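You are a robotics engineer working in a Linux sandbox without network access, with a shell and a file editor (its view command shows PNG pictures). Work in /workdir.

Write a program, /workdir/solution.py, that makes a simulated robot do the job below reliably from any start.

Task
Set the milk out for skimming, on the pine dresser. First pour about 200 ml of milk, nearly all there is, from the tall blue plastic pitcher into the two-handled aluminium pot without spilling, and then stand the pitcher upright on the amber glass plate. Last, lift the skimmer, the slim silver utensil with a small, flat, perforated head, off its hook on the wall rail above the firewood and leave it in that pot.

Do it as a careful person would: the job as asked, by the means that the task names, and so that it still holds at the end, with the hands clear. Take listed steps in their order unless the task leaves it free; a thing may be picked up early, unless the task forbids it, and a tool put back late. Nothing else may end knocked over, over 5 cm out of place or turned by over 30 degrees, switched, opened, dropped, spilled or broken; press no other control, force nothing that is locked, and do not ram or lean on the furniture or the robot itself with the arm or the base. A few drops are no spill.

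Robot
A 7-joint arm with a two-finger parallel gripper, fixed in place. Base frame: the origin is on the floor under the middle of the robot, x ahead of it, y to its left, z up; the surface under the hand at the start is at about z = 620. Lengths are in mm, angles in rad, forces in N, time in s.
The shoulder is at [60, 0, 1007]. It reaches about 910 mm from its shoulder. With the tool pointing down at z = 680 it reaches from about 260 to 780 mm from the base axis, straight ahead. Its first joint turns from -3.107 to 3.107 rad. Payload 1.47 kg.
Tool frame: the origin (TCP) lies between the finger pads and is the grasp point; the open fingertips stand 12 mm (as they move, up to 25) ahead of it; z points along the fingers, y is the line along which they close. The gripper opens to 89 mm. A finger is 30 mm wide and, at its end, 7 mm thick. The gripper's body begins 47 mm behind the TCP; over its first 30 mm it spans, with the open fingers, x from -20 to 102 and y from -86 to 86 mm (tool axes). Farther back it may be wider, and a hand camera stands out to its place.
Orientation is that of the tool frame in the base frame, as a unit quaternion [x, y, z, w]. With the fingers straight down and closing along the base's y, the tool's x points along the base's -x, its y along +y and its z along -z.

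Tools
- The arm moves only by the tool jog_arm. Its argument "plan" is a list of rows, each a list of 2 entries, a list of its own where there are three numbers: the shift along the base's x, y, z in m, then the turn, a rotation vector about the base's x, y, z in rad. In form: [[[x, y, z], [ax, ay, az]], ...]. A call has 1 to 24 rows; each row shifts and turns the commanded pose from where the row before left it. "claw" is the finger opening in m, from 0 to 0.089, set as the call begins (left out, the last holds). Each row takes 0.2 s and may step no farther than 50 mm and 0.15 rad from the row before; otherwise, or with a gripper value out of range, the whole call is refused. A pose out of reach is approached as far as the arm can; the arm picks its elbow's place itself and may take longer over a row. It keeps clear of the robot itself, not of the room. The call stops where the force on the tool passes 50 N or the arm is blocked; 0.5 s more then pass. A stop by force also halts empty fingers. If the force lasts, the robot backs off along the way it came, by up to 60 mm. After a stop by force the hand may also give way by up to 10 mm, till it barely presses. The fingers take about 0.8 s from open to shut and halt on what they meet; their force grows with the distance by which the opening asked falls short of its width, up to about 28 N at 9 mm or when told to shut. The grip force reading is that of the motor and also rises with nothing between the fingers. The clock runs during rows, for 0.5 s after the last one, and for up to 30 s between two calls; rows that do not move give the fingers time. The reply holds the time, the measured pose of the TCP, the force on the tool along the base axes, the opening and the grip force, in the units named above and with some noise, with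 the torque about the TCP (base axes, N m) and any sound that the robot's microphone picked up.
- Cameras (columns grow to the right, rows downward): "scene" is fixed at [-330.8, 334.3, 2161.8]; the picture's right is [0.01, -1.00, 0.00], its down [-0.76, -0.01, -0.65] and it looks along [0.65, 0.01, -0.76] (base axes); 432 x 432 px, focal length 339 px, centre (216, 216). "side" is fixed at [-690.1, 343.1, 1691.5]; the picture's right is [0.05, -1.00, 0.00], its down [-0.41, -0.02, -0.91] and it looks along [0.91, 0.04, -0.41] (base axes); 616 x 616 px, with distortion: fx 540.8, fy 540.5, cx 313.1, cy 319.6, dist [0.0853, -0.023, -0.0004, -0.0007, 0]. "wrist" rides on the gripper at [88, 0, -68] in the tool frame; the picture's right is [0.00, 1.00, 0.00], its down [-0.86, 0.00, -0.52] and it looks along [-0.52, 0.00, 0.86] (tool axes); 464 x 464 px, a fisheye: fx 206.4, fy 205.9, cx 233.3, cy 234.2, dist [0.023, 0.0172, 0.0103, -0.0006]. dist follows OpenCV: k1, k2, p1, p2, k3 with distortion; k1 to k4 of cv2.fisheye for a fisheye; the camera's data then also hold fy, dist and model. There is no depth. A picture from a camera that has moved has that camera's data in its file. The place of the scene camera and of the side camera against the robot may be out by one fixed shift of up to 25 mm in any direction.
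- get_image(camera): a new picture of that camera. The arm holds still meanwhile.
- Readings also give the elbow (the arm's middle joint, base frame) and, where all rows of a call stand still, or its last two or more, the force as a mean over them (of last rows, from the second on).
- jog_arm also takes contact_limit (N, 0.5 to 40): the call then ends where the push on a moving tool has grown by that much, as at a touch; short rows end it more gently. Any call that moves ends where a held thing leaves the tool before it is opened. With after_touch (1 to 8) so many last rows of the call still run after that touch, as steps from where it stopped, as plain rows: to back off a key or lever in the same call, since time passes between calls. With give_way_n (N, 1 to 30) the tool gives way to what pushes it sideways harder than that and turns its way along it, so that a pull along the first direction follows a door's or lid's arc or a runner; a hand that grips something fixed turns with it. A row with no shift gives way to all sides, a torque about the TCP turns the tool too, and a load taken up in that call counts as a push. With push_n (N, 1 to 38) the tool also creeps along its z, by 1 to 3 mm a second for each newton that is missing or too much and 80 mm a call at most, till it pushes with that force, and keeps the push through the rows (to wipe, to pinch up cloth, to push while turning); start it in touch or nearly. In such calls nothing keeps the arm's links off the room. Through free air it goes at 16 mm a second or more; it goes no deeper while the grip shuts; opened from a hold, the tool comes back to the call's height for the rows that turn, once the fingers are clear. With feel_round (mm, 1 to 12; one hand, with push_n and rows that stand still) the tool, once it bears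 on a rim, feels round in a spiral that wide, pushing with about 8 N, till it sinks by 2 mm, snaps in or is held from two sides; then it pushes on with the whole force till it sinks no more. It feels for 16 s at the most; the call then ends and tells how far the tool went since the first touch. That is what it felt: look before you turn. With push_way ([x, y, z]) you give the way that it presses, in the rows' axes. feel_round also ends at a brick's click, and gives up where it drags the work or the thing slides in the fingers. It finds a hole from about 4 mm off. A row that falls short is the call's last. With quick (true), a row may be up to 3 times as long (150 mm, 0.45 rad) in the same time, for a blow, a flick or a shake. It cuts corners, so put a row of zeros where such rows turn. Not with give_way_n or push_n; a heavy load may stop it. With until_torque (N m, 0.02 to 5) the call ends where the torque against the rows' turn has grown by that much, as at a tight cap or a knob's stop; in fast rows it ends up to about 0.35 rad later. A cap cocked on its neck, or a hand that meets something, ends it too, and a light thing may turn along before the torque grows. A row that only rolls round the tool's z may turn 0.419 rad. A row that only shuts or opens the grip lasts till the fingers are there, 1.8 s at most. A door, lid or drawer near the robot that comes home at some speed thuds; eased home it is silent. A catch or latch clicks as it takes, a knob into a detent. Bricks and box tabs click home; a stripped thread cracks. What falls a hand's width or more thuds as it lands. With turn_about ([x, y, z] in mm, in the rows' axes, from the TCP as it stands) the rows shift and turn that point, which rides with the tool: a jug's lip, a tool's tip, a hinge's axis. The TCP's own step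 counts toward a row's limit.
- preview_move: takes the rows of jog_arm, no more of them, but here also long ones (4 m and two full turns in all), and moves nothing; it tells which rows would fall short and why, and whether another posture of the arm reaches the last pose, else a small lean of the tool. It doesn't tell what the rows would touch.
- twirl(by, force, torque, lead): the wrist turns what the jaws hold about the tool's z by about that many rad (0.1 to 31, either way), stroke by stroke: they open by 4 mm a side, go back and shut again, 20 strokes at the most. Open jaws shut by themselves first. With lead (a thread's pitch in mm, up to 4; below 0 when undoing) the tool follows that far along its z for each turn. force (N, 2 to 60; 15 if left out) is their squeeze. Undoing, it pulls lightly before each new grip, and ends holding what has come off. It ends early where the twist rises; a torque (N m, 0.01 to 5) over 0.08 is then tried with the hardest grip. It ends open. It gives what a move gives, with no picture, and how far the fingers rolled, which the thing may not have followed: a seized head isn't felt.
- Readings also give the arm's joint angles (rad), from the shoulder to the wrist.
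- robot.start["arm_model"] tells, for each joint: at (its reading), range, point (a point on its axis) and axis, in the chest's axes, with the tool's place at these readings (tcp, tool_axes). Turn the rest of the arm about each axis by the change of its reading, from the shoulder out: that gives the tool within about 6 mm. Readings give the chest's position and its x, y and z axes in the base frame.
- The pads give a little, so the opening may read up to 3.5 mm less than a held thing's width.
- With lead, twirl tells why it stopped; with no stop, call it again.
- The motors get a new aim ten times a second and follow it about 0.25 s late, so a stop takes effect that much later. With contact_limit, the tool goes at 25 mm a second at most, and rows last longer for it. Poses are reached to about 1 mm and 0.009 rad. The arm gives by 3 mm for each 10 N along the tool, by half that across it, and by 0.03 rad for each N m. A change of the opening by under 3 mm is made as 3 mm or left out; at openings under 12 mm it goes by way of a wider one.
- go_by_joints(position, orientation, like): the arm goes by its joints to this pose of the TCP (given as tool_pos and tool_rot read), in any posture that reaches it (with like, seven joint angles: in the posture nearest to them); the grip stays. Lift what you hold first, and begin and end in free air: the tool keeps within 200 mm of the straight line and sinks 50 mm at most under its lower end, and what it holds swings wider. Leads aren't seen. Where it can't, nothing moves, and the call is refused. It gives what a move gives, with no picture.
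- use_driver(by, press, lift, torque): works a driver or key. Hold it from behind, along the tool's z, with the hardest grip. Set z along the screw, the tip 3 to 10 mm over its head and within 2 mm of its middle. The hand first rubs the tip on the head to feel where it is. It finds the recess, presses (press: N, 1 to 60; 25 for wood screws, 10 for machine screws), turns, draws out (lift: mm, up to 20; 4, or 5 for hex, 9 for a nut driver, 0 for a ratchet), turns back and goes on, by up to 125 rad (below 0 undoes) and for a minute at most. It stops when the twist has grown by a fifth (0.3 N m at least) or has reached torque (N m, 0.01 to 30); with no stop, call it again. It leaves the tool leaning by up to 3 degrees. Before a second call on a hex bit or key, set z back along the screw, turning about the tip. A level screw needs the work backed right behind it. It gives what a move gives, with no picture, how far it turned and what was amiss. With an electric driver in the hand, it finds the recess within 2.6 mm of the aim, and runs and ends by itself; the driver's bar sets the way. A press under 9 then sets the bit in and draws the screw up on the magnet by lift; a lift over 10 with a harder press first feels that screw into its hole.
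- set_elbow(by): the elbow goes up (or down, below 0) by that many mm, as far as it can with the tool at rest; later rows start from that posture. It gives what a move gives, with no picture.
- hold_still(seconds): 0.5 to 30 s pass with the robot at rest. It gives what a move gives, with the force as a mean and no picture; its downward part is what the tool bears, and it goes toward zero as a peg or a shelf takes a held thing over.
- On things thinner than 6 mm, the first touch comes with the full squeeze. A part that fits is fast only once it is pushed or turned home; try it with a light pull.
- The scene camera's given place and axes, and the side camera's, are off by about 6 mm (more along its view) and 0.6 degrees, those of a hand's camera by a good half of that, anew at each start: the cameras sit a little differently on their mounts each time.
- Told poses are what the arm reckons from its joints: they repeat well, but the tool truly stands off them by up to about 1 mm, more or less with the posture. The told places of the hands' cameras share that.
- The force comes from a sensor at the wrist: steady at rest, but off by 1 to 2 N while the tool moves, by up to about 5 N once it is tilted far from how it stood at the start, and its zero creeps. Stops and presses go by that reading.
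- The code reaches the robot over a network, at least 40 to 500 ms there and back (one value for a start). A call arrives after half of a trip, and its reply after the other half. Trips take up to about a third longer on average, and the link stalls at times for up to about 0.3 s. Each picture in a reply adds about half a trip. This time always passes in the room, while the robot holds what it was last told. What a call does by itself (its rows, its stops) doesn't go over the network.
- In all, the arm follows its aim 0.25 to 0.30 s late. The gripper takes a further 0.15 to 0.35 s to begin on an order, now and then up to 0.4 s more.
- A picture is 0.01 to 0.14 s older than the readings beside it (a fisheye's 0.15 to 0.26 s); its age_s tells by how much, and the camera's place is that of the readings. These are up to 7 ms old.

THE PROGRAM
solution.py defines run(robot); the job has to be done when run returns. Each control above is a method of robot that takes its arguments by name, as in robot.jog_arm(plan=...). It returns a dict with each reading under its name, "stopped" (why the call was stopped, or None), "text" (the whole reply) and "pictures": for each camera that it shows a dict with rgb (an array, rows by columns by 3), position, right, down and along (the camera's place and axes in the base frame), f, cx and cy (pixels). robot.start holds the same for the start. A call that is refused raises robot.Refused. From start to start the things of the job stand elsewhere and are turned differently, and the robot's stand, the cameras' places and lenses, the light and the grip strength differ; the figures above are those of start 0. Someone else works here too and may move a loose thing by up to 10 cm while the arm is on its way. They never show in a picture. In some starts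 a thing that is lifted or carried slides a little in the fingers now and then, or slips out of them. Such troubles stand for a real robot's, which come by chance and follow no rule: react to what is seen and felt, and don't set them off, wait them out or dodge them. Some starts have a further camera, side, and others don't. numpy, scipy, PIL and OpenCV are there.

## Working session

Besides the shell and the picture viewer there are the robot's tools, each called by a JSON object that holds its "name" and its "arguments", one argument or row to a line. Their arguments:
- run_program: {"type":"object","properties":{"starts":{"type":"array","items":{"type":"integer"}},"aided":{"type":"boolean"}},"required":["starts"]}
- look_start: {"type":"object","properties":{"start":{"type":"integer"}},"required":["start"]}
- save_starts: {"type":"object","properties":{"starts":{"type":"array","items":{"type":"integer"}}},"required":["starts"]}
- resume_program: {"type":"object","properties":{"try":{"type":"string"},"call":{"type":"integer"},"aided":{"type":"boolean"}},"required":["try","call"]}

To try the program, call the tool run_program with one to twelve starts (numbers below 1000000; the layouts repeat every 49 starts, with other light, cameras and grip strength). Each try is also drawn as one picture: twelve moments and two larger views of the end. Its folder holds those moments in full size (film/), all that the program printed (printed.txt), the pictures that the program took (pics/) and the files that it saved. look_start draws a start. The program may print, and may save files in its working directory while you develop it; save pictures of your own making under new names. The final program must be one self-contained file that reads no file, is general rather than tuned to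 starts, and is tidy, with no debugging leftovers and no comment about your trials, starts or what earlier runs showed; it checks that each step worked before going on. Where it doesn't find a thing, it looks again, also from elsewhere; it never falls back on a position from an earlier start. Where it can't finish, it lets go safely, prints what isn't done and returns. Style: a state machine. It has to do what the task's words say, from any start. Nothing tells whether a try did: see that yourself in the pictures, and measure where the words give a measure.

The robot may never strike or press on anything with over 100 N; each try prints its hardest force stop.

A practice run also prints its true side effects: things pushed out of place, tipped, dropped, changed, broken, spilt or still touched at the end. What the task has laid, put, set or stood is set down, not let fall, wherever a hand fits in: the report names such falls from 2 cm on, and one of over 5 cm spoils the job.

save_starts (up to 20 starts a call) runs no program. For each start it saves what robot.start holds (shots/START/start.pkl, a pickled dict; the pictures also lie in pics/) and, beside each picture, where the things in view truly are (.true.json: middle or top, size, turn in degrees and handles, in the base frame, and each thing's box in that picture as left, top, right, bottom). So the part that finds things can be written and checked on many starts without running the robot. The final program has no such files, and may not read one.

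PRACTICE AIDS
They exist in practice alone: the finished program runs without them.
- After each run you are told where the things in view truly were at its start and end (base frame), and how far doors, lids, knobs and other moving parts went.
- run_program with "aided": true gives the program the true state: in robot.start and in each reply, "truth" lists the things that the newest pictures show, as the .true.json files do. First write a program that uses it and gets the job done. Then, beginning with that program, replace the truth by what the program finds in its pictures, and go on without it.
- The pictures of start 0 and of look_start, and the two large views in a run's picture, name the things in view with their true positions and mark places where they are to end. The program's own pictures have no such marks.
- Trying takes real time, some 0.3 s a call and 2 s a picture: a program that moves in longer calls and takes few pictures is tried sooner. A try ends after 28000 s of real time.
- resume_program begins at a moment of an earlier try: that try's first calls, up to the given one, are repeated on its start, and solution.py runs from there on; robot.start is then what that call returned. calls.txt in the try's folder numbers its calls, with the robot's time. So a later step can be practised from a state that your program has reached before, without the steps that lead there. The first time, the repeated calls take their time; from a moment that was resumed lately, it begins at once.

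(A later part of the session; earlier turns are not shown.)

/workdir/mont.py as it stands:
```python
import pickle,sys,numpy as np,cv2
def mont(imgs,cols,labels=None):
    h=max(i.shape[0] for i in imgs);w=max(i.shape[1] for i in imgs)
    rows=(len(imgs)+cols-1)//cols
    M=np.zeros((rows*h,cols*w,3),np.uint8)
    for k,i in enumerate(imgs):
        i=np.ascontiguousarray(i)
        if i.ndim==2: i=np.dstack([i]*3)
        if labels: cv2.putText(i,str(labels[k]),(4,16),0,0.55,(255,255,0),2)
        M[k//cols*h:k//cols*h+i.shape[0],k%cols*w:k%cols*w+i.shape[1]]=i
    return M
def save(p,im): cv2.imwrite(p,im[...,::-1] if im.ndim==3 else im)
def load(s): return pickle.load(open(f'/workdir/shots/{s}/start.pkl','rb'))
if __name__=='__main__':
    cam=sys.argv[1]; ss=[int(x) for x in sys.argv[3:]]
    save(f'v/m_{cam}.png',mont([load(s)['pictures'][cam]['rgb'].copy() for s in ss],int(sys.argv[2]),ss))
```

View /workdir/v/a.png

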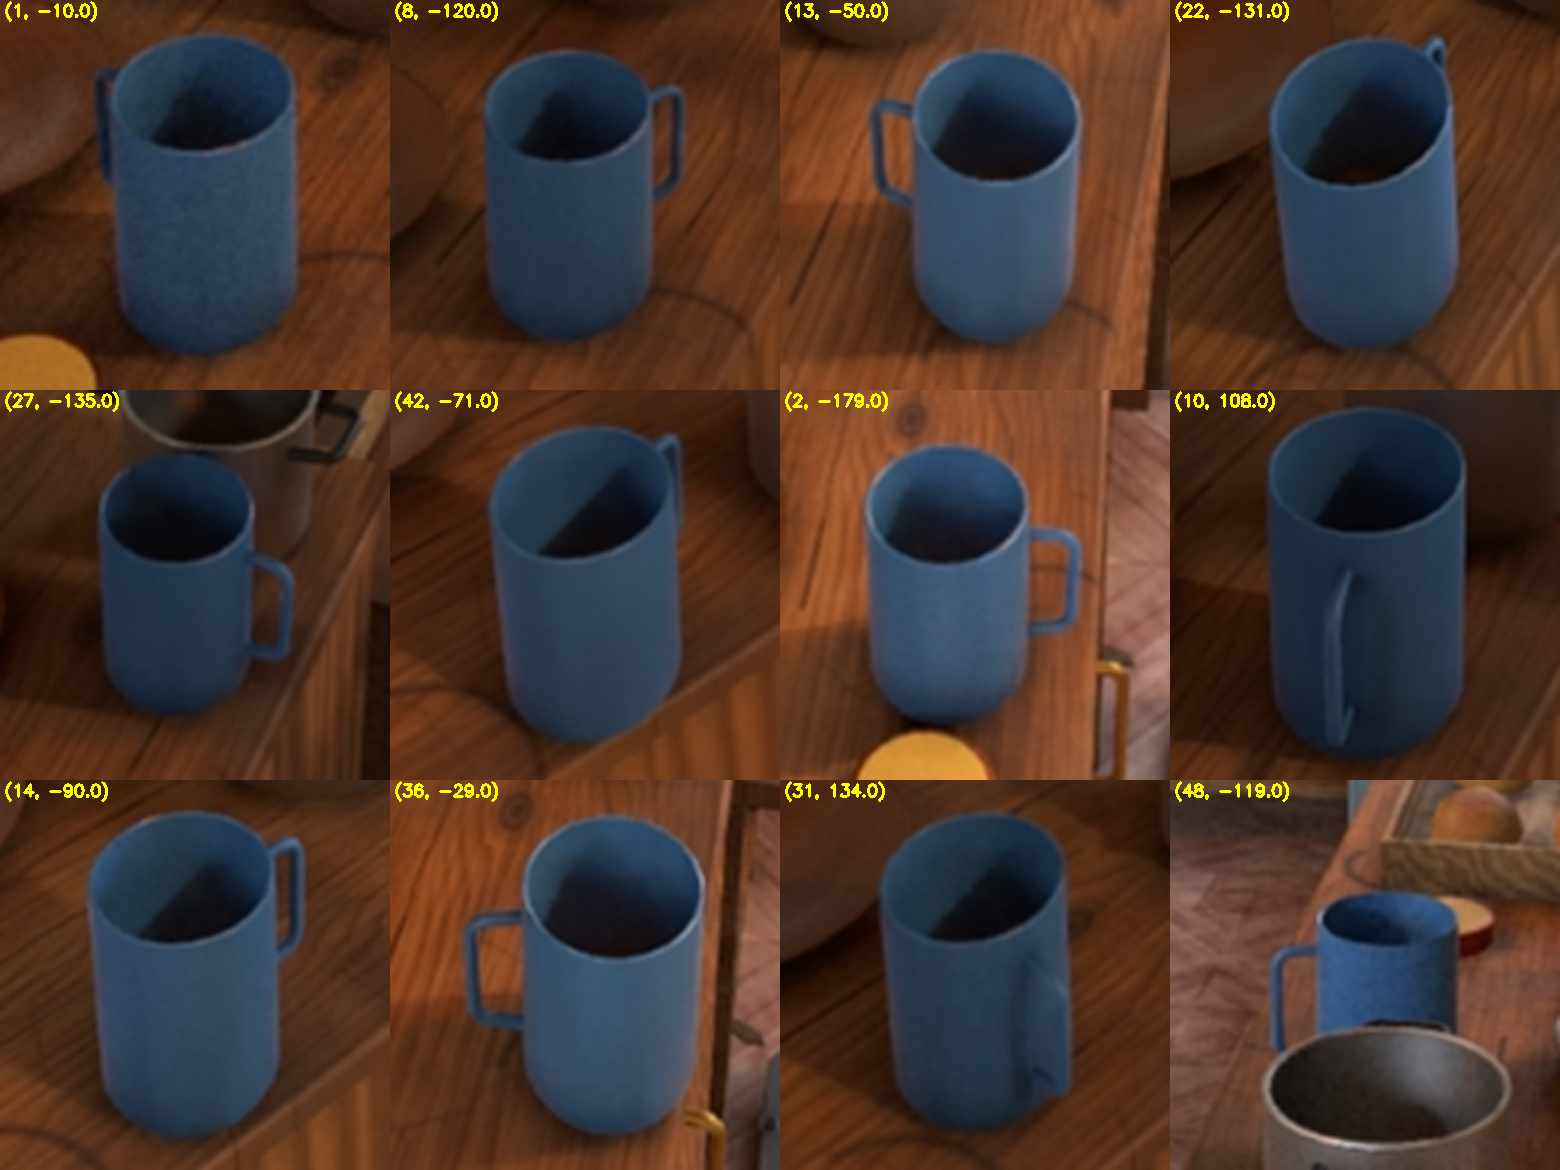

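```bash
cd /workdir; cat > xlib.py <<'E'
import numpy as np, cv2, pickle
from scipy.spatial.transform import Rotation as Rot
def unit(v): v=np.asarray(v,float); return v/np.linalg.norm(v)
def frame(z,xhint):
    z=unit(z); x=unit(np.asarray(xhint,float)-z*np.dot(xhint,z)); return np.column_stack([x,np.cross(z,x),z])
class X:
    def __init__(s,robot):
        s.r=robot; s.last=robot.start; s.log=[]; s.n=0
    @property
    def p(s): return np.array(s.last['tool_pos'],float)
    @property
    def R(s): return Rot.from_quat(s.last['tool_rot']).as_matrix()
    def call(s,name,**k):
        s.last=getattr(s.r,name)(**k); return s.last
    def move(s,p,R=None,step=45,turn=0.14,**k):
        R=s.R if R is None else R
        d=np.asarray(p,float)-s.p; w=Rot.from_matrix(R@s.R.T).as_rotvec()
        n=int(max(1,np.ceil(np.linalg.norm(d)/step),np.ceil(np.linalg.norm(w)/turn)))
        rows=[[(d/n/1000).tolist(),(w/n).tolist()]]*n
        for i in range(0,n,24):
            r=s.call('jog_arm',plan=rows[i:i+24],**k)
            if r['stopped']: print('STOP',r['stopped']); break
        print('move err',np.round(s.p-p,1),round(float(np.linalg.norm(Rot.from_matrix(R@s.R.T).as_rotvec())),3),'q',r['joint angles'],'F',r['wrist_force'],'pics',list(r.get('pictures',{})))
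        return r
    def snap(s,cam='wrist',tag=''):
        r=s.r.get_image(camera=cam); pic=r['pictures'][cam]
        s.log.append(dict(tag=tag,cam=cam,pic=pic,p=s.p,R=s.R,q=s.last['joint angles'],truth=r.get('truth'),w=s.last['gripper_width']))
        pickle.dump(s.log,open('log.pkl','wb')); return pic
E
cat > body.py <<'E'
def run(robot):
    x=X(robot)
    T={t['name']:t for t in robot.start['truth']}
    print(robot.start['truth'])
    print([m for m in dir(robot)])
    k=T['skimmer']; a=np.radians(k['yaw']+90)
    Rr=Rot.from_euler('z',a).as_matrix(); o=np.array([*k['centre'][:2],0.])
    W=lambda p:o+Rr@np.array(p,float)
    def go(p,z,xh=(0,0,1)): return x.move(W(p),Rr@frame(z,xh))
    r=x.move(x.p,Rot.from_euler('z',-1.6).as_matrix()@x.R); print(r['text']); print(r.keys())
    x.move(x.p,Rot.from_euler('z',-1.54).as_matrix()@x.R)
    go([-330,330,1300],[1,0,-0.3]); x.snap(tag='a')
    go([-250,100,1450],[1,0,0.2]); x.snap(tag='b')
    go([-120,0,1500],[1,0,0.3]); x.snap(tag='c')
    go([-80,0,1540],[1,0,0.4]); x.snap(tag='d')
    go([-100,80,1540],[1,-0.8,0.4]); x.snap(tag='e')
    go([-75,65,1570],[1,-1.3,0.5]); x.snap(tag='f')
    go([-130,0,1350],[1,0,0.0]); x.snap(tag='g')
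    go([-100,100,1300],[1,-1,0.2]); x.snap(tag='h')
    go([-300,400,1300],[1,0.7,0.0]); x.snap(tag='i')
    go([-300,650,1200],[1,0.7,-0.5]); x.snap(tag='j')
    go([-330,800,1150],[1,0.7,-1.0]); x.snap(tag='k')
    go([-320,860,1100],[0.5,0.5,-1.0]); x.snap(tag='l')
    go([-240,880,1080],[1,0.5,-0.3]); x.snap(tag='m')
    go([-260,620,1100],[0.5,0.5,-1.0]); x.snap(tag='n')
    r=robot.hold_still(seconds=2); print(r['text'])
    r=robot.preview_move(plan=[[[0.5,0,0],[0,0,0]]]); print(r)
E
cat xlib.py body.py > solution.py
```

```text
(no output)
```

{"name": "run_program", "arguments": {
  "starts": [19],
  "aided": true
}}

```text
start 19: the program ran to its end; ended at 48 s after 32 calls; force stops 0; side effects: none; picture: runs/004_start19/film.png
truly, at the start (base frame, mm): water pitcher middle [356.0, 553.0, 935.0], turned 32.0 degrees; milk boiler middle [470.0, 290.0, 930.0], turned 177.0 degrees; amber plate middle [595.0, 539.0, 877.0], turned -100.0 degrees; skimmer middle [676.0, -330.0, 1453.0], turned -90.0 degrees; iron skillet middle [676.0, -130.0, 1454.0], turned -90.0 degrees; enamel mug middle [644.0, 283.0, 1239.0], turned -90.0 degrees
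truly, at the end (base frame, mm): water pitcher middle [356.0, 553.0, 935.0], turned 32.0 degrees; milk boiler middle [470.0, 290.0, 930.0], turned 177.0 degrees; amber plate middle [595.0, 539.0, 877.0], turned -100.0 degrees; skimmer middle [676.0, -330.0, 1453.0], turned -90.0 degrees; enamel mug middle [644.0, 283.0, 1239.0], turned -90.0 degrees; enamel mug middle [644.0, 448.0, 1239.0], turned -91.0 degrees; enamel mug middle [646.0, 615.0, 1239.0], turned -90.0 degrees
truly, parts that move: dresser top drawer slides from 0 (shut) to 304 (open) mm: 0 at the start, 0 to 0 on the way, 0 at the end
, 1.798] F [-1.9, 2.3, 0.3] pics []
move err [-1.   0.5 -0.8] 0.004 q [1.023, -1.543, -0.623, 2.688, -1.056, 0.361, 0.365] F [-3.5, 0.6, 1.9] pics []
move err [ 0.7  1.3 -0.2] 0.008 q [0.944, -0.719, -0.154, 2.519, -1.044, 0.284, 1.019] F [-2.8, 1.1, 2.0] pics []
move err [ 0.4 -2.7  0.5] 0.012 q [1.082, -0.265, 0.023, 2.145, -0.749, 0.562, 0.988] F [-2.0, 0.7, 2.0] pics []
move err [-0.4  0.5  0. ] 0.006 q [1.155, 0.023, -0.047, 1.869, -0.291, 0.682, 0.501] F [-1.4, 0.2, 1.7] pics []
move err [0.1 0.  0.1] 0.004 q [1.208, 0.178, -0.122, 1.918, -1.845, 0.621, 2.11] F [-3.0, 1.3, 2.4] pics []
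move err [-0.5 -0.2 -0.2] 0.006 q [1.436, -0.644, -0.641, 2.36, -0.545, 0.74, 0.291] F [-1.4, 0.0, 1.5] pics []
t: 47.8
tool_pos: [415.7, 290.1, 1100.1]
tool_rot: [0.881, 0.364, 0.28, -0.118]
wrist_force: [-1.3, 0.0, 1.7]
mean force: [-1.26, 0.09, 1.78]
ft_torque: [-0.12, -0.06, -0.08]
gripper_width: 88.8
grasp_force: 0.2
joint angles: [1.435, -0.642, -0.639, 2.356, -0.546, 0.742, 0.295]
elbow: [72.1, -145.1, 1267.1]
chest position: [0.1, 0.0, 1007.1]
chest axes: [[1.0, 0.0, 0.0], [0.0, 1.0, 0.0], [0.0, 0.0, 1.0]]
{'stopped': None, 'text': 'would fall short: row 1 (row 1: joint 1 at its end (1 is at the shoulder); short by 130.0 mm and 0.0 rad; no clear posture reaches the last pose from here)', 'would fall short': 'row 1 (row 1: joint 1 at its end (1 is at the shoulder); short by 130.0 mm and 0.0 rad; no clear posture reaches the last pose from here)', 'truth': [{'name': 'water pitcher', 'centre': [356.0, 553.0, 935.0], 'size': [139.0, 100.0, 140.0], 'yaw': 32.0, 'tilt': 0, 'foot_top_z': [865.0, 1005.0]}, {'name': 'milk boiler', 'centre': [470.0, 290.0, 930.0], 'size': [231.0, 150.0, 130.0], 'yaw': 177.0, 'tilt': 0, 'foot_top_z': [865.0, 995.0]}, {'name': 'amber plate', 'centre': [595.0, 539.0, 877.0], 'size': [216.0, 205.0, 25.0], 'yaw': -100.0, 'tilt': 0, 'foot_top_z': [865.0, 890.0]}, {'name': 'skimmer', 'centre': [676.0, -330.0, 1453.0], 'size': [90.0, 13.0, 352.0], 'yaw': -90.0, 'tilt': 0, 'foot_top_z': [1277.0, 1629.0]}, {'name': 'enamel mug', 'centre': [644.0, 283.0, 1239.0], 'size': [115.0, 77.0, 78.0], 'yaw': -90.0, 'tilt': 0, 'foot_top_z': [1200.0, 1278.0]}, {'name': 'enamel mug', 'centre': [644.0, 448.0, 1239.0], 'size': [115.0, 77.0, 78.0], 'yaw': -91.0, 'tilt': 0, 'foot_top_z': [1200.0, 1278.0]}, {'name': 'enamel mug', 'centre': [646.0, 615.0, 1239.0], 'size':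 [115.0, 77.0, 78.0], 'yaw': -90.0, 'tilt': 0, 'foot_top_z': [1200.0, 1278.0]}], 'pictures': {}}
```

```bash
cd /workdir; ls -R runs | head -70; head -c 5000 runs/004_start19/printed.txt; head -20 runs/004_start19/calls.txt | cut -c1-200
cat > showlog.py <<'E'
import sys,pickle
from mont import *
L=pickle.load(open(sys.argv[1],'rb')); idx=[int(i) for i in sys.argv[4:]] or range(len(L)); sc=float(sys.argv[3])
save('v/a.png',mont([cv2.resize(L[i]['pic']['rgb'],None,fx=sc,fy=sc,interpolation=cv2.INTER_CUBIC) for i in idx],int(sys.argv[2]),[f"{i} {L[i]['tag']}" for i in idx]))
E
python3 showlog.py runs/004_start19/log.pkl 4 1
```

```text
runs:
004_start19

runs/004_start19:
calls.txt
film
film.png
log.pkl
pics
printed.txt
solution.py

runs/004_start19/film:
00_0s.png
01_6s.png
02_12s.png
03_12s.png
04_20s.png
05_25s.png
06_31s.png
07_37s.png
08_42s.png
09_42s.png
10_48s.png
11_48s.png

runs/004_start19/pics:
000_scene.json
000_scene.png
000_side.json
000_side.png
000_wrist.json
000_wrist.png
005_wrist.json
005_wrist.png
008_wrist.json
008_wrist.png
010_wrist.json
010_wrist.png
012_wrist.json
012_wrist.png
015_wrist.json
015_wrist.png
017_wrist.json
017_wrist.png
020_wrist.json
020_wrist.png
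022_wrist.json
022_wrist.png
025_wrist.json
025_wrist.png
027_wrist.json
027_wrist.png
030_wrist.json
030_wrist.png
032_wrist.json
032_wrist.png
035_wrist.json
035_wrist.png
037_wrist.json
037_wrist.png
[{'name': 'water pitcher', 'centre': [356.0, 553.0, 935.0], 'size': [139.0, 100.0, 140.0], 'yaw': 32.0, 'tilt': 0, 'foot_top_z': [865.0, 1005.0]}, {'name': 'milk boiler', 'centre': [470.0, 290.0, 930.0], 'size': [231.0, 150.0, 130.0], 'yaw': 177.0, 'tilt': 0, 'foot_top_z': [865.0, 995.0]}, {'name': 'amber plate', 'centre': [595.0, 539.0, 877.0], 'size': [216.0, 205.0, 25.0], 'yaw': -100.0, 'tilt': 0, 'foot_top_z': [865.0, 890.0]}, {'name': 'skimmer', 'centre': [676.0, -330.0, 1453.0], 'size': [90.0, 13.0, 352.0], 'yaw': -90.0, 'tilt': 0, 'foot_top_z': [1277.0, 1629.0]}, {'name': 'iron skillet', 'centre': [676.0, -130.0, 1454.0], 'size': [180.0, 31.0, 350.0], 'yaw': -90.0, 'tilt': 0, 'foot_top_z': [1279.0, 1629.0]}, {'name': 'enamel mug', 'centre': [644.0, 283.0, 1239.0], 'size': [115.0, 77.0, 78.0], 'yaw': -90.0, 'tilt': 0, 'foot_top_z': [1200.0, 1278.0]}]
['Refused', '__class__', '__delattr__', '__dict__', '__dir__', '__doc__', '__eq__', '__firstlineno__', '__format__', '__ge__', '__getattr__', '__getattribute__', '__getstate__', '__gt__', '__hash__', '__init__', '__init_subclass__', '__le__', '__lt__', '__module__', '__ne__', '__new__', '__reduce__', '__reduce_ex__', '__repr__', '__setattr__', '__sizeof__', '__static_attributes__', '__str__', '__subclasshook__', '__weakref__', '_answer', '_n', 'start']
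move err [ 0.4  0.2 -0.2] 0.003 q [0.799, -0.63, -0.415, 1.74, -0.26, 1.979, -1.189] F [-0.1, -0.1, 0.0] pics []
t: 3.1
tool_pos: [327.3, -4.7, 1229.3]
tool_rot: [0.718, 0.696, -0.001, -0.001]
wrist_force: [-0.1, -0.1, 0.0]
ft_torque: [0.02, 0.0, 0.0]
gripper_width: 88.8
grasp_force: 0.1
joint angles: [0.799, -0.63, -0.415, 1.74, -0.26, 1.979, -1.189]
elbow: [-18.0, -111.0, 1271.9]
joints allow a turn about the tool's z of: [6.109, -2.967]
chest position: [0.1, 0.0, 1007.1]
chest axes: [[1.0, 0.0, 0.0], [0.0, 1.0, 0.0], [0.0, 0.0, 1.0]]
dict_keys(['stopped', 'text', 't', 'tool_pos', 'tool_rot', 'wrist_force', 'ft_torque', 'gripper_width', 'grasp_force', 'joint angles', 'elbow', "joints allow a turn about the tool's z of", 'chest position', 'chest axes', 'truth', 'pictures'])
move err [-0.5 -0.4  0.2] 0.001 q [0.339, -0.552, -0.195, 1.752, -0.108, 1.932, 0.133] F [0.1, 0.1, -0.1] pics []
move err [-0.5  0.6  0.6] 0.007 q [0.239, -1.367, -0.093, 2.608, -0.412, 0.644, 0.311] F [-2.5, 1.9, 2.4] pics []
move err [-0.3  0.3 -0.2] 0.008 q [0.628, -1.087, -0.757, 2.162, -0.576, 0.087, -0.112] F [-3.4, 1.8, 1.6] pics []
move err [ 0.6  1.2 -0.5] 0.005 q [1.278, -0.958, -1.126, 1.564, -0.541, 0.077, -0.356] F [-3.6, 1.6, 1.2] pics []
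move err [-0.1 -3.2 -0.5] 0.005 q [1.552, -0.93, -1.211, 1.295, -0.532, 0.075, -0.442] F [-3.3, 1.5, 0.8] pics []
move err [0.1 0.9 0.1] 0.006 q [1.107, -0.503, -1.025, 1.48, -2.079, 0.621, 1.417] F [-2.5, 2.1, -0.1] pics []
move err [-0.5 -0.5 -0.3] 0.002 q [1.548, -0.288, -1.513, 1.203, -1.936, 0.791, 1.339] F [-1.9, 1.6, -1.4] pics []
move err [0.1 1.1 0.4] 0.006 q [1.143, -1.255, -1.077, 1.845, -1.152, 0.358, 0.047] F [-3.1, 2.2, 2.0] pics []
move err [0.5 0.4 0.7] 0.003 q [0.939, -0.667, -0.899, 2.164, -2.32, 1.038, 1.798] F [-1.9, 2.3, 0.3] pics []
move err [-1.   0.5 -0.8] 0.004 q [1.023, -1.543, -0.623, 2.688, -1.056, 0.361, 0.365] F [-3.5, 0.6, 1.9] pics []
move err [ 0.7  1.3 -0.2] 0.008 q [0.944, -0.719, -0.154, 2.519, -1.044, 0.284, 1.019] F [-2.8, 1.1, 2.0] pics []
move err [ 0.4 -2.7  0.5] 0.012 q [1.082, -0.265, 0.023, 2.145, -0.749, 0.562, 0.988] F [-2.0, 0.7, 2.0] pics []
move err [-0.4  0.5  0. ] 0.006 q [1.155, 0.023, -0.047, 1.869, -0.291, 0.682, 0.501] F [-1.4, 0.2, 1.7] pics []
move err [0.1 0.  0.1] 0.004 q [1.208, 0.178, -0.122, 1.918, -1.845, 0.621, 2.11] F [-3.0, 1.3, 2.4] pics []
move err [-0.5 -0.2 -0.2] 0.006 q [1.436, -0.644, -0.641, 2.36, -0.545, 0.74, 0.291] F [-1.4, 0.0, 1.5] pics []
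t: 47.8
tool_pos: [415.7, 290.1, 1100.1]
tool_rot: [0.881, 0.364, 0.28, -0.118]
wrist_force: [-1.3, 0.0, 1.7]
mean force: [-1.26, 0.09, 1.78]
ft_torque: [-0.12, -0.06, -0.08]
gripper_width: 88.8
grasp_force: 0.2
joint angles: [1.435, -0.642, -0.639, 2.356, -0.546, 0.742, 0.295]
elbow: [72.1, -145.1, 1267.1]
chest position: [0.1, 0.0, 1007.1]
chest axes: [[1.0, 0.0, 0.0], [0.0, 1.0, 0.0], [0.0, 0.0, 1.0]]
{'stopped': None, 'text': 'would fall short: row 1 (row 1: joint 1 at its end (1 is at the shoulder); short by 130.0 mm and 0.0 rad; no clear posture reaches the last pose from here)', 'would fall short': 'row 1 (row 1: joint 1 at its end (1 is at the shoulder); short by 130.0 mm and 0.0 rad; no clear posture reaches the last pose from here)', 'truth': [{'name': 'water pitcher', 'centre': [356.0, 553.0, 935.0], 'size': [139.0, 100.0, 140.0], 'yaw': 32.0, 'tilt': 0, 'foot_top_z': [865.0, 1005.0]}, {'name': 'milk boiler', 'centre': [470.0, 290.0, 930.0], 'size': [231.0, 150.0, 130.0], 'yaw': 177.0, 'tilt': 0, 'foot_top_z': [865.0, 995.0]}, {'name': 'amber plate', 'centre': [595.0, 539.0, 877.0], 'size': [216.0, 205.0, 25.0], 'yaw': -100.0, 'tilt': 0, 'foot_top_z': [865.0, 890.01 3.1 s jog_arm
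2 6.2 s jog_arm
3 9.0 s jog_arm
4 9.2 s get_image
5 12.4 s jog_arm
6 12.7 s get_image
7 14.6 s jog_arm
8 14.8 s get_image
9 17.0 s jog_arm
10 17.3 s get_image
11 20.2 s jog_arm
12 20.5 s get_image
13 21.9 s jog_arm
14 22.1 s get_image
15 25.3 s jog_arm
16 25.6 s get_image
17 28.1 s jog_arm
18 28.3 s get_image
19 31.4 s jog_arm
20 31.7 s get_image
```

View /workdir/v/a.png

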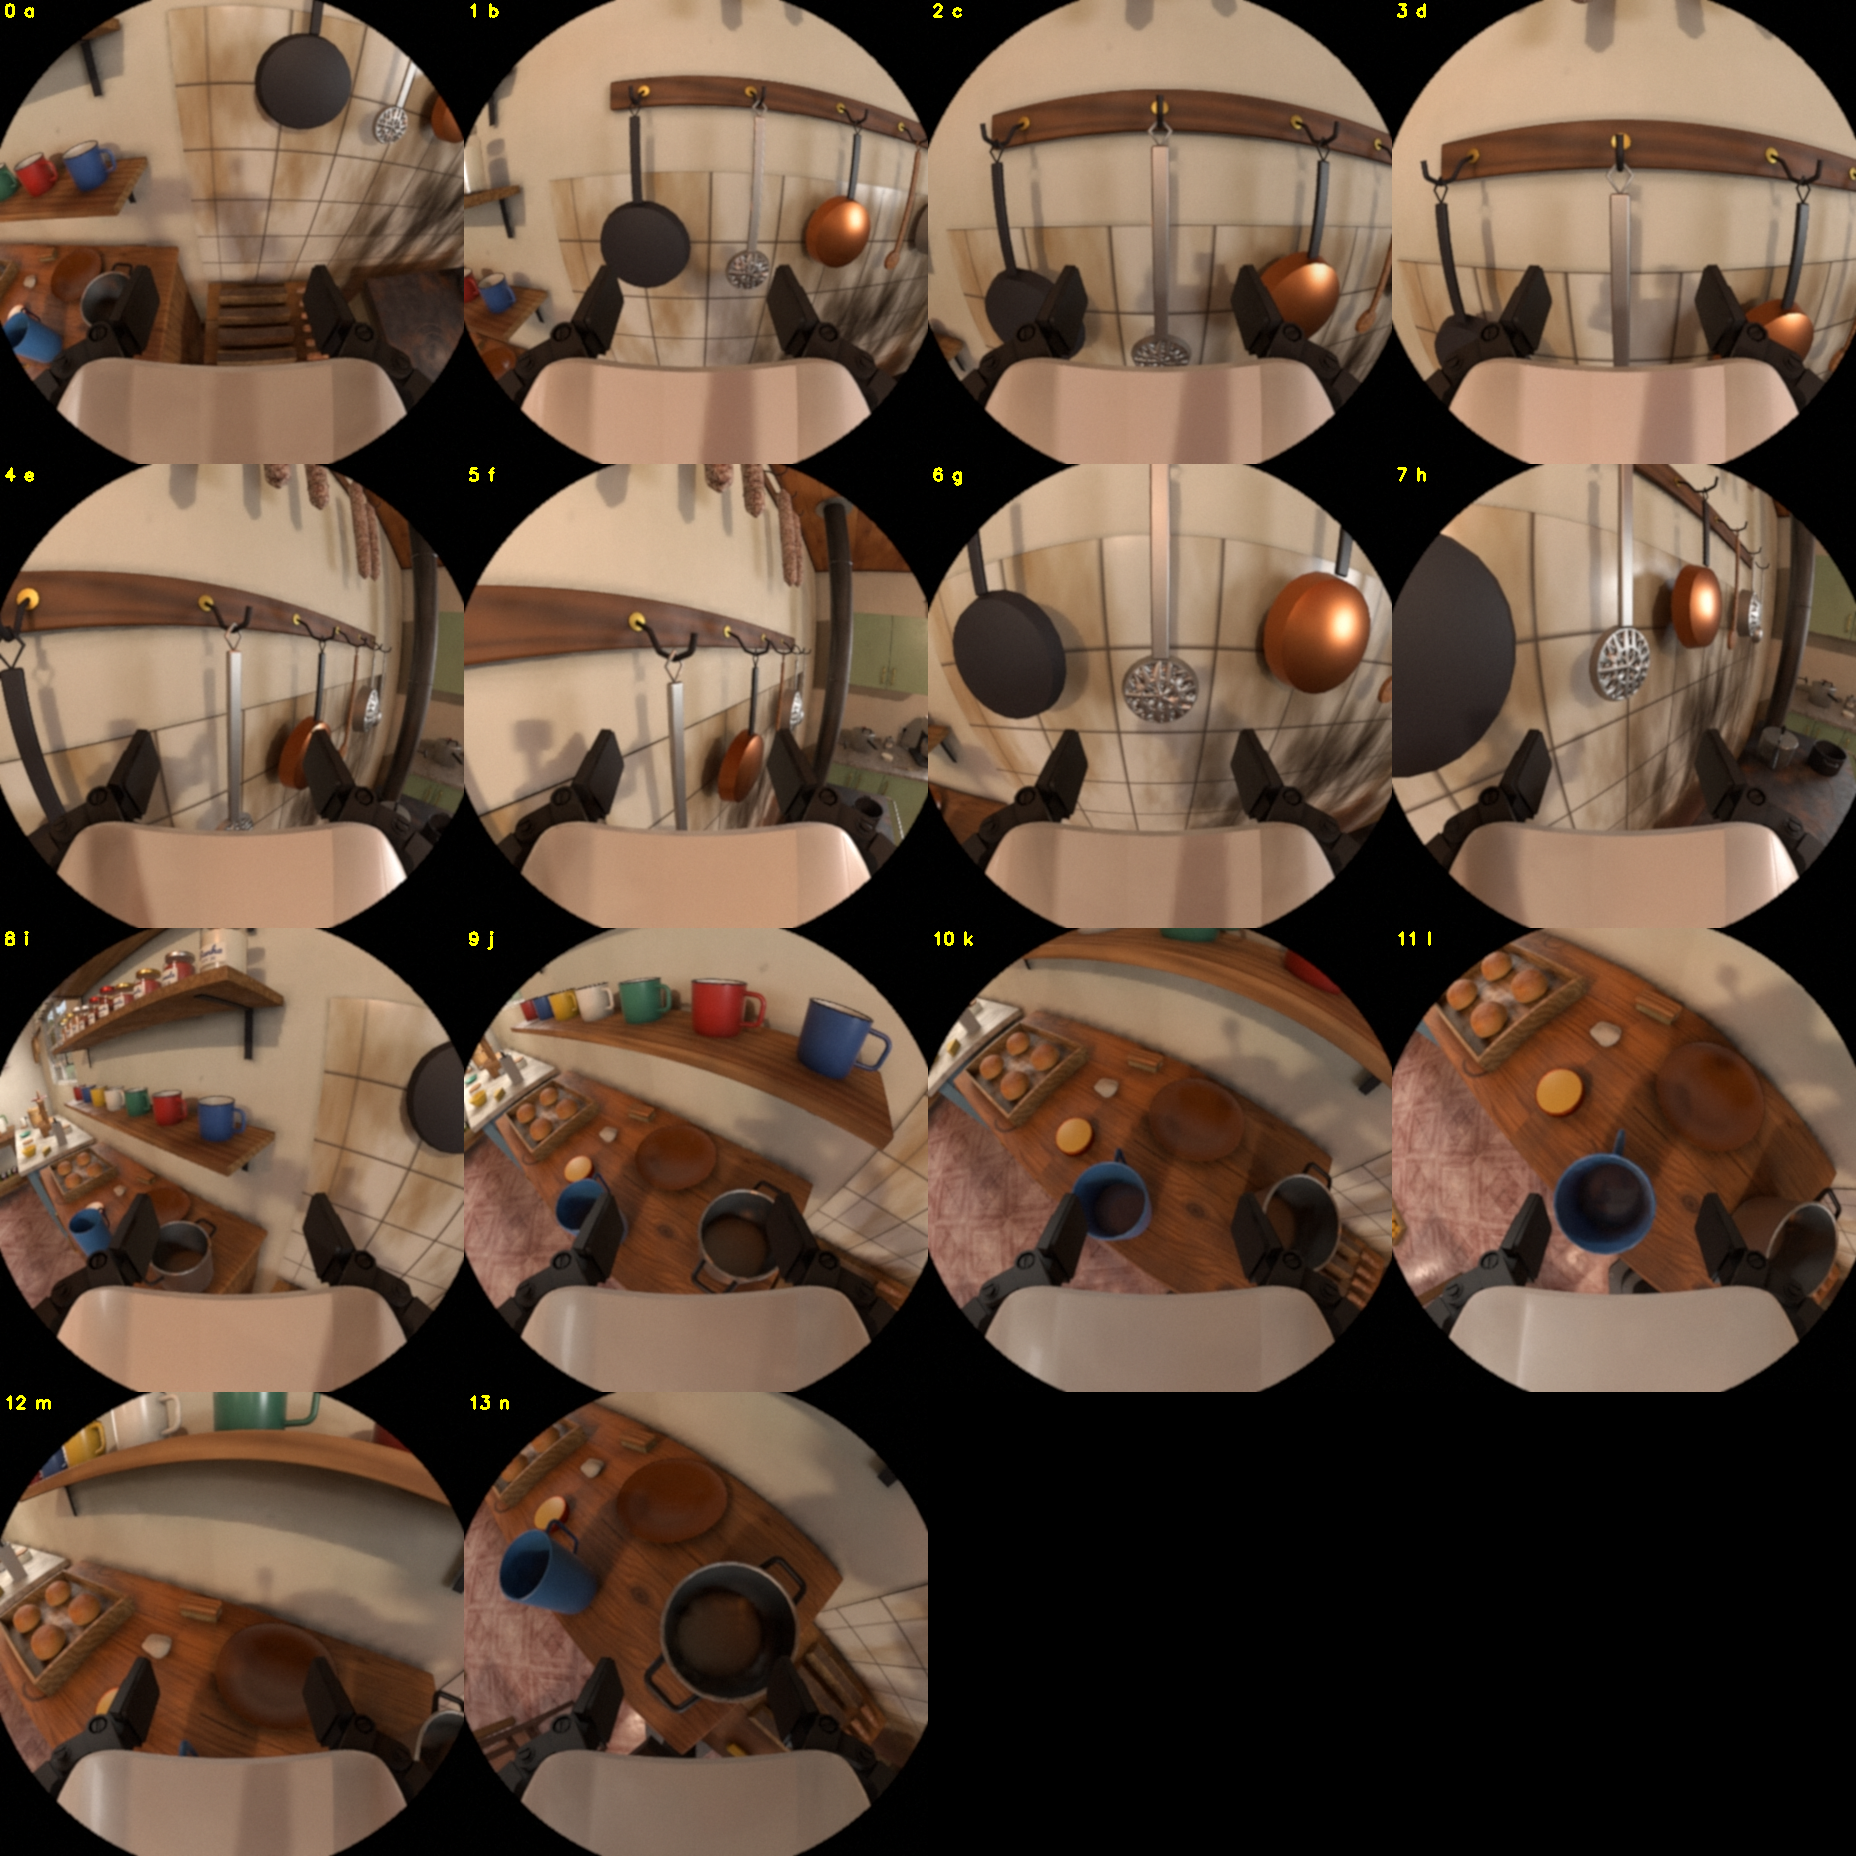

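```bash
cd /workdir; cat > cam.py <<'E'
import numpy as np, cv2
class Cam:
    def __init__(s,pic):
        s.rgb=pic['rgb']; s.o=np.array(pic['position'],float)
        A=np.column_stack([pic['right'],pic['down'],pic['along']]).astype(float); u,_,vt=np.linalg.svd(A); s.A=u@vt
        s.f=np.array([pic['f'],pic.get('fy',pic['f'])]); s.c=np.array([pic['cx'],pic['cy']]); s.model=pic.get('model'); s.k=np.array(pic.get('dist',[0]*5),float)
    def project(s,P):
        q=(np.asarray(P,float)-s.o)@s.A; k=s.k
        if s.model=='fisheye':
            r=np.hypot(q[...,0],q[...,1]); t=np.arctan2(r,q[...,2]); t2=t*t
            g=t*(1+t2*(k[0]+t2*(k[1]+t2*(k[2]+t2*k[3]))))/np.maximum(r,1e-9); xy=q[...,:2]*g[...,None]
        else:
            xy=q[...,:2]/np.maximum(q[...,2:],1e-6); r2=(xy**2).sum(-1,keepdims=True); xy=xy*(1+r2*(k[0]+r2*k[1]))
        return xy*s.f+s.c
    def ray(s,uv):
        xy=(np.asarray(uv,float)-s.c)/s.f; k=s.k
        if s.model=='fisheye':
            rd=np.maximum(np.linalg.norm(xy,axis=-1),1e-9); t=rd.copy()
            for _ in range(12): t2=t*t; t=rd/(1+t2*(k[0]+t2*(k[1]+t2*(k[2]+t2*k[3]))))
            q=np.concatenate([xy*(np.sin(t)/rd)[...,None],np.cos(t)[...,None]],-1)
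        else:
            u=xy.copy()
            for _ in range(8): r2=(u**2).sum(-1,keepdims=True); u=xy/(1+r2*(k[0]+r2*k[1]))
            q=np.concatenate([u,np.ones_like(u[...,:1])],-1); q/=np.linalg.norm(q,axis=-1,keepdims=True)
        return q@s.A.T
    def plane(s,o,eu,ev,us,vs):
        P=np.asarray(o,float)+us[None,:,None]*np.asarray(eu,float)+vs[:,None,None]*np.asarray(ev,float)
        uv=s.project(P).astype(np.float32)
        return cv2.remap(s.rgb,uv[...,0],uv[...,1],cv2.INTER_CUBIC)
def tri(cams,uvs):
    A=np.zeros((3,3));b=np.zeros(3)
    for c,uv in zip(cams,uvs):
        d=c.ray(np.array(uv,float));M=np.eye(3)-np.outer(d,d);A+=M;b+=M@c.o
    P=np.linalg.solve(A,b); return P,[np.round(c.project(P)-uv,1) for c,uv in zip(cams,uvs)]
def grid(im,us,vs,step):
    im=im.copy()
    for i in range(1,len(us)):
        if np.floor(us[i]/step)!=np.floor(us[i-1]/step):
            im[:,i]=im[:,i]*0.7+np.array([0,75,0]); cv2.putText(im,str(int(round(us[i]/step)*step)),(i+1,im.shape[0]-3),0,0.35,(0,255,0),1)
    for i in range(1,len(vs)):
        if np.floor(vs[i]/step)!=np.floor(vs[i-1]/step):
            im[i]=im[i]*0.7+np.array([0,75,0]); cv2.putText(im,str(int(round(vs[i]/step)*step)),(1,i-1),0,0.35,(0,255,0),1)
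    return im
E
python3 - <<'E'
from cam import *; from mont import *
L=pickle.load(open('runs/004_start19/log.pkl','rb')); C=[Cam(l['pic']) for l in L]
o=np.array([676,-330,0.])
us=np.arange(-60,70,.25); vs=np.arange(1700,1570,-.25)
ims=[grid(C[i].plane(o,[1,0,0],[0,0,1],us,vs),us,vs,20) for i in (4,5)]
ims+=[grid(C[3].plane(o,[0,1,0],[0,0,1],us,vs),us,vs,20)]
us=np.arange(-65,65,.25); vs=np.arange(1390,1260,-.25)
ims+=[grid(C[6].plane(o,[0,1,0],[0,0,1],us,vs),us,vs,20)]
us=np.arange(-100,100,.385)
ims+=[grid((255*(C[11].plane([356,553,1005],[1,0,0],[0,1,0],us,-us)/255)**.6).astype(np.uint8),us,-us,20)]
us=np.arange(-130,130,.5)
ims+=[grid((255*(C[13].plane([470,290,995],[1,0,0],[0,1,0],us,-us)/255)**.6).astype(np.uint8),us,-us,20)]
save('v/a.png',mont(ims,3))
E
```

```text
(no output)
```

View /workdir/v/a.png

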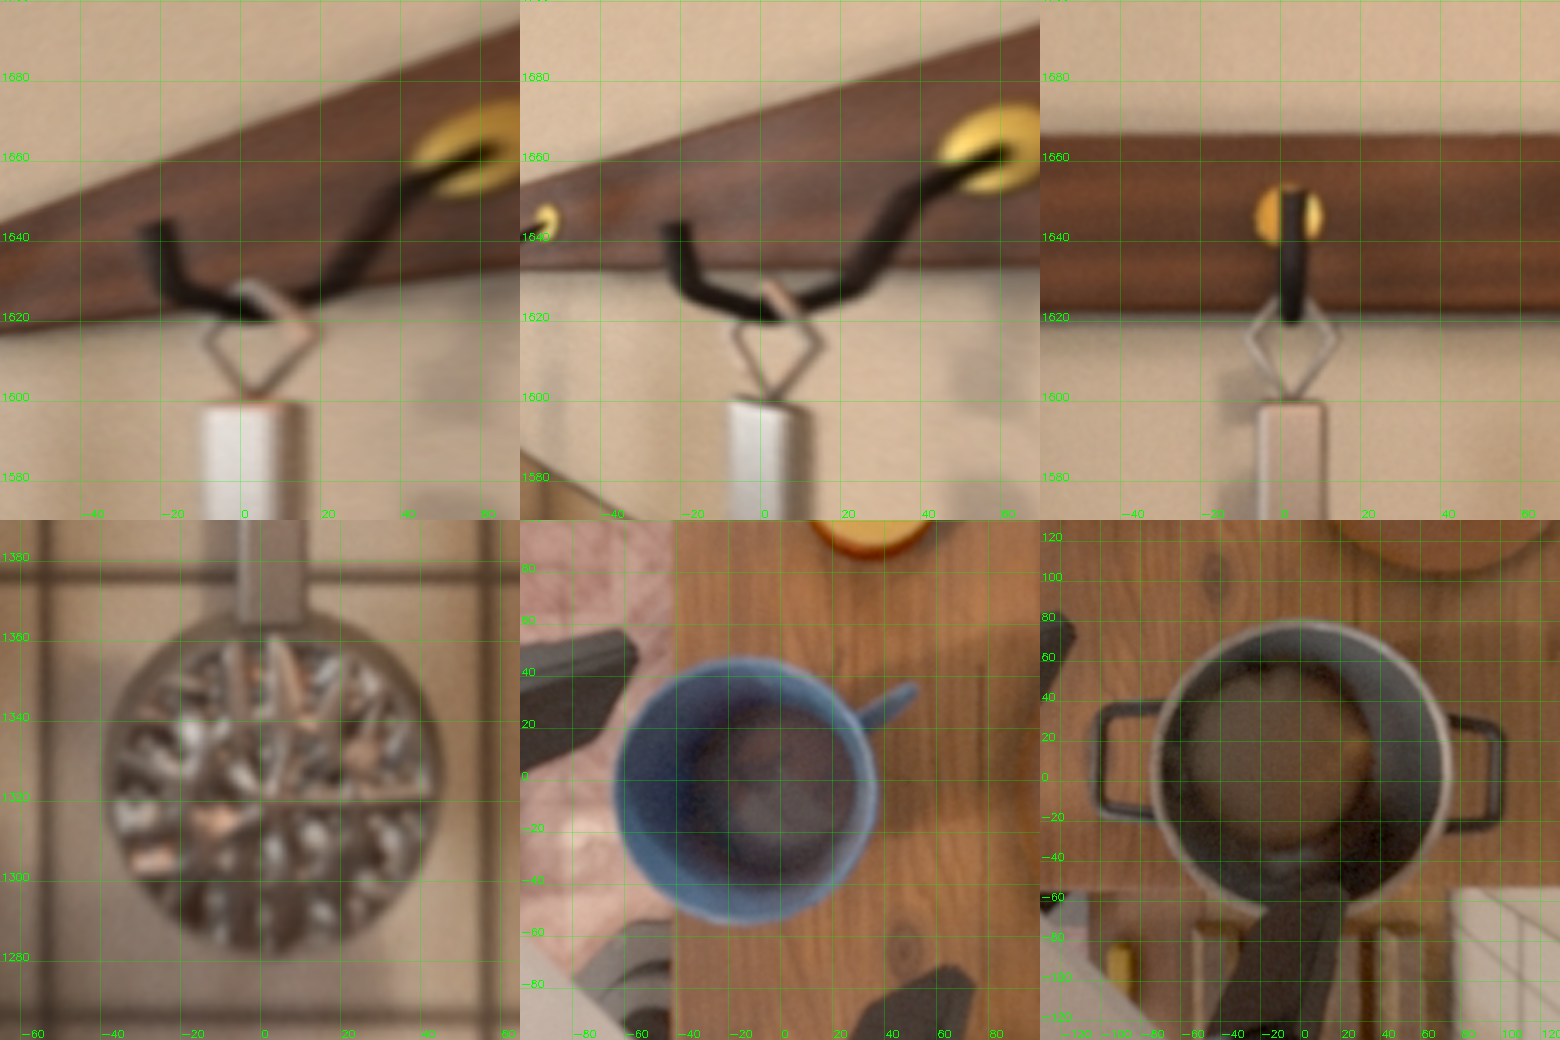

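```bash
cd /workdir; cat > kin.py <<'E'
import numpy as np
from scipy.spatial.transform import Rotation as Rot
def rotm(a,t):
    K=np.array([[0,-a[2],a[1]],[a[2],0,-a[0]],[-a[1],a[0],0]]); return np.eye(3)+np.sin(t)*K+(1-np.cos(t))*K@K
class Kin:
    def __init__(s,start):
        m=start['arm_model']; c=np.array(start['chest position'])
        s.at=np.array(m['at']); s.lim=np.array(m['range']); s.pt=np.array(m['point'])+c; s.ax=np.array(m['axis']); s.ax/=np.linalg.norm(s.ax,axis=1)[:,None]
        s.tcp=np.array(m['tcp'])+c; s.R0=Rot.from_matrix(np.array(m['tool_axes']).T).as_matrix()
    def fk(s,q):
        R=np.eye(3);t=np.zeros(3);P=[];A=[]
        for i in range(7):
            p=R@s.pt[i]+t;a=R@s.ax[i];P.append(p);A.append(a)
            M=rotm(a,q[i]-s.at[i]); R=M@R; t=M@(t-p)+p
        return R@s.tcp+t,R@s.R0,np.array(P),np.array(A)
    def jac(s,q):
        p,R,P,A=s.fk(q); return p,R,np.vstack([np.cross(A,p-P).T/1000,A.T])
E
python3 - <<'E'
import re,pickle
from kin import *
d=pickle.load(open('shots/19/start.pkl','rb')); K=Kin(d)
Q=[np.array(d['joint angles'])]+[np.array(eval(m)) for m in re.findall(r' q (\[.*?\])',open('runs/004_start19/printed.txt').read())]
np.set_printoptions(precision=2,suppress=True,linewidth=150)
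print(K.fk(np.zeros(7)))
for a,b in zip(Q[:-1],Q[1:]):
    p0,R0,_=K.jac(a);p1,R1,_=K.jac(b); w=Rot.from_matrix(R1@R0.T).as_rotvec(); q=a.copy()
    for t in np.linspace(0,1,60):
        for _ in range(2):
            p,R,J=K.jac(q); e=np.r_[(p0+t*(p1-p0)-p)/1000,Rot.from_matrix(Rot.from_rotvec(t*w).as_matrix()@R0@R.T).as_rotvec()]
            q+=J.T@np.linalg.solve(J@J.T+1e-6*np.eye(6),e)
    print(b, q-b)
E
python3 - <<'E'
import sys; sys.path.insert(0,'/workdir')
from cam import *; from mont import *
L=pickle.load(open('runs/004_start19/log.pkl','rb')); C=[Cam(l['pic']) for l in L]
o=np.array([676,-330,0.])
us=np.arange(1350,400,-1.25); vs=np.arange(150,-480,-1.25)
ims=[grid(C[i].plane(o+[0,0,z],[0,1,0],[1,0,0],us,vs),us,vs,50) for i,z in ((9,865),(13,865),(8,1200),(9,1200),(8,1475),(12,1175))]
save('v/a.png',mont(ims,2))
E
```

```text
(array([ -40.86,    0.16, 1889.37]), array([[-1., -0.,  0.],
       [ 0., -1.,  0.],
       [ 0.,  0.,  1.]]), array([[  60.1 ,    0.  , 1007.1 ],
       [  60.1 ,    0.  , 1007.1 ],
       [  60.08,   -0.01, 1300.08],
       [ 112.64,   -0.01, 1300.06],
       [  35.08,   -0.03, 1642.55],
       [  35.08,   -0.03, 1642.55],
       [ -40.89,    0.08, 1739.57]]), array([[ 0.,  0.,  1.],
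       [ 0.,  1.,  0.],
       [ 0.,  0.,  1.],
       [ 0.,  1.,  0.],
       [ 0.,  0.,  1.],
       [ 0.,  1., -0.],
       [ 0.,  0.,  1.]]))
[ 0.8  -0.63 -0.41  1.74 -0.26  1.98 -1.19] [ 0.02 -0.   -0.01 -0.   -0.01  0.    0.01]
[ 0.34 -0.55 -0.2   1.75 -0.11  1.93  0.13] [ 0. -0. -0. -0. -0.  0.  0.]
[ 0.24 -1.37 -0.09  2.61 -0.41  0.64  0.31] [-0.  0.  0.  0.  0. -0. -0.]
[ 0.63 -1.09 -0.76  2.16 -0.58  0.09 -0.11] [ 0. -0. -0. -0. -0.  0.  0.]
[ 1.28 -0.96 -1.13  1.56 -0.54  0.08 -0.36] [ 0.   -0.    0.   -0.   -0.02  0.    0.01]
[ 1.55 -0.93 -1.21  1.29 -0.53  0.07 -0.44] [ 0.   -0.    0.   -0.   -0.01  0.    0.  ]
[ 1.11 -0.5  -1.02  1.48 -2.08  0.62  1.42] [-1.    0.59  0.77 -0.31  3.61 -1.13 -3.09]
[ 1.55 -0.29 -1.51  1.2  -1.94  0.79  1.34] [ 0.   -0.02  0.03  0.   -0.03  0.02 -0.01]
[ 1.14 -1.25 -1.08  1.84 -1.15  0.36  0.05] [ 0.02 -0.03  0.01 -0.   -0.04  0.03  0.02]
[ 0.94 -0.67 -0.9   2.16 -2.32  1.04  1.8 ] [ 0.04 -0.03 -0.01  0.   -0.01  0.03 -0.02]
[ 1.02 -1.54 -0.62  2.69 -1.06  0.36  0.36] [ 0.01 -0.   -0.   -0.   -0.01  0.01  0.01]
[ 0.94 -0.72 -0.15  2.52 -1.04  0.28  1.02] [-0.01  0.    0.01  0.    0.01 -0.   -0.01]
[ 1.08 -0.27  0.02  2.15 -0.75  0.56  0.99] [ 0.04  0.   -0.03 -0.   -0.02  0.01  0.01]
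[ 1.16  0.02 -0.05  1.87 -0.29  0.68  0.5 ] [ 0.  0. -0.  0.  0. -0. -0.]
[ 1.21  0.18 -0.12  1.92 -1.84  0.62  2.11] [ 0.01  0.   -0.01 -0.    0.   -0.    0.  ]
[ 1.44 -0.64 -0.64  2.36 -0.55  0.74  0.29] [-0.01  0.01  0.01  0.    0.01 -0.01 -0.01]
```

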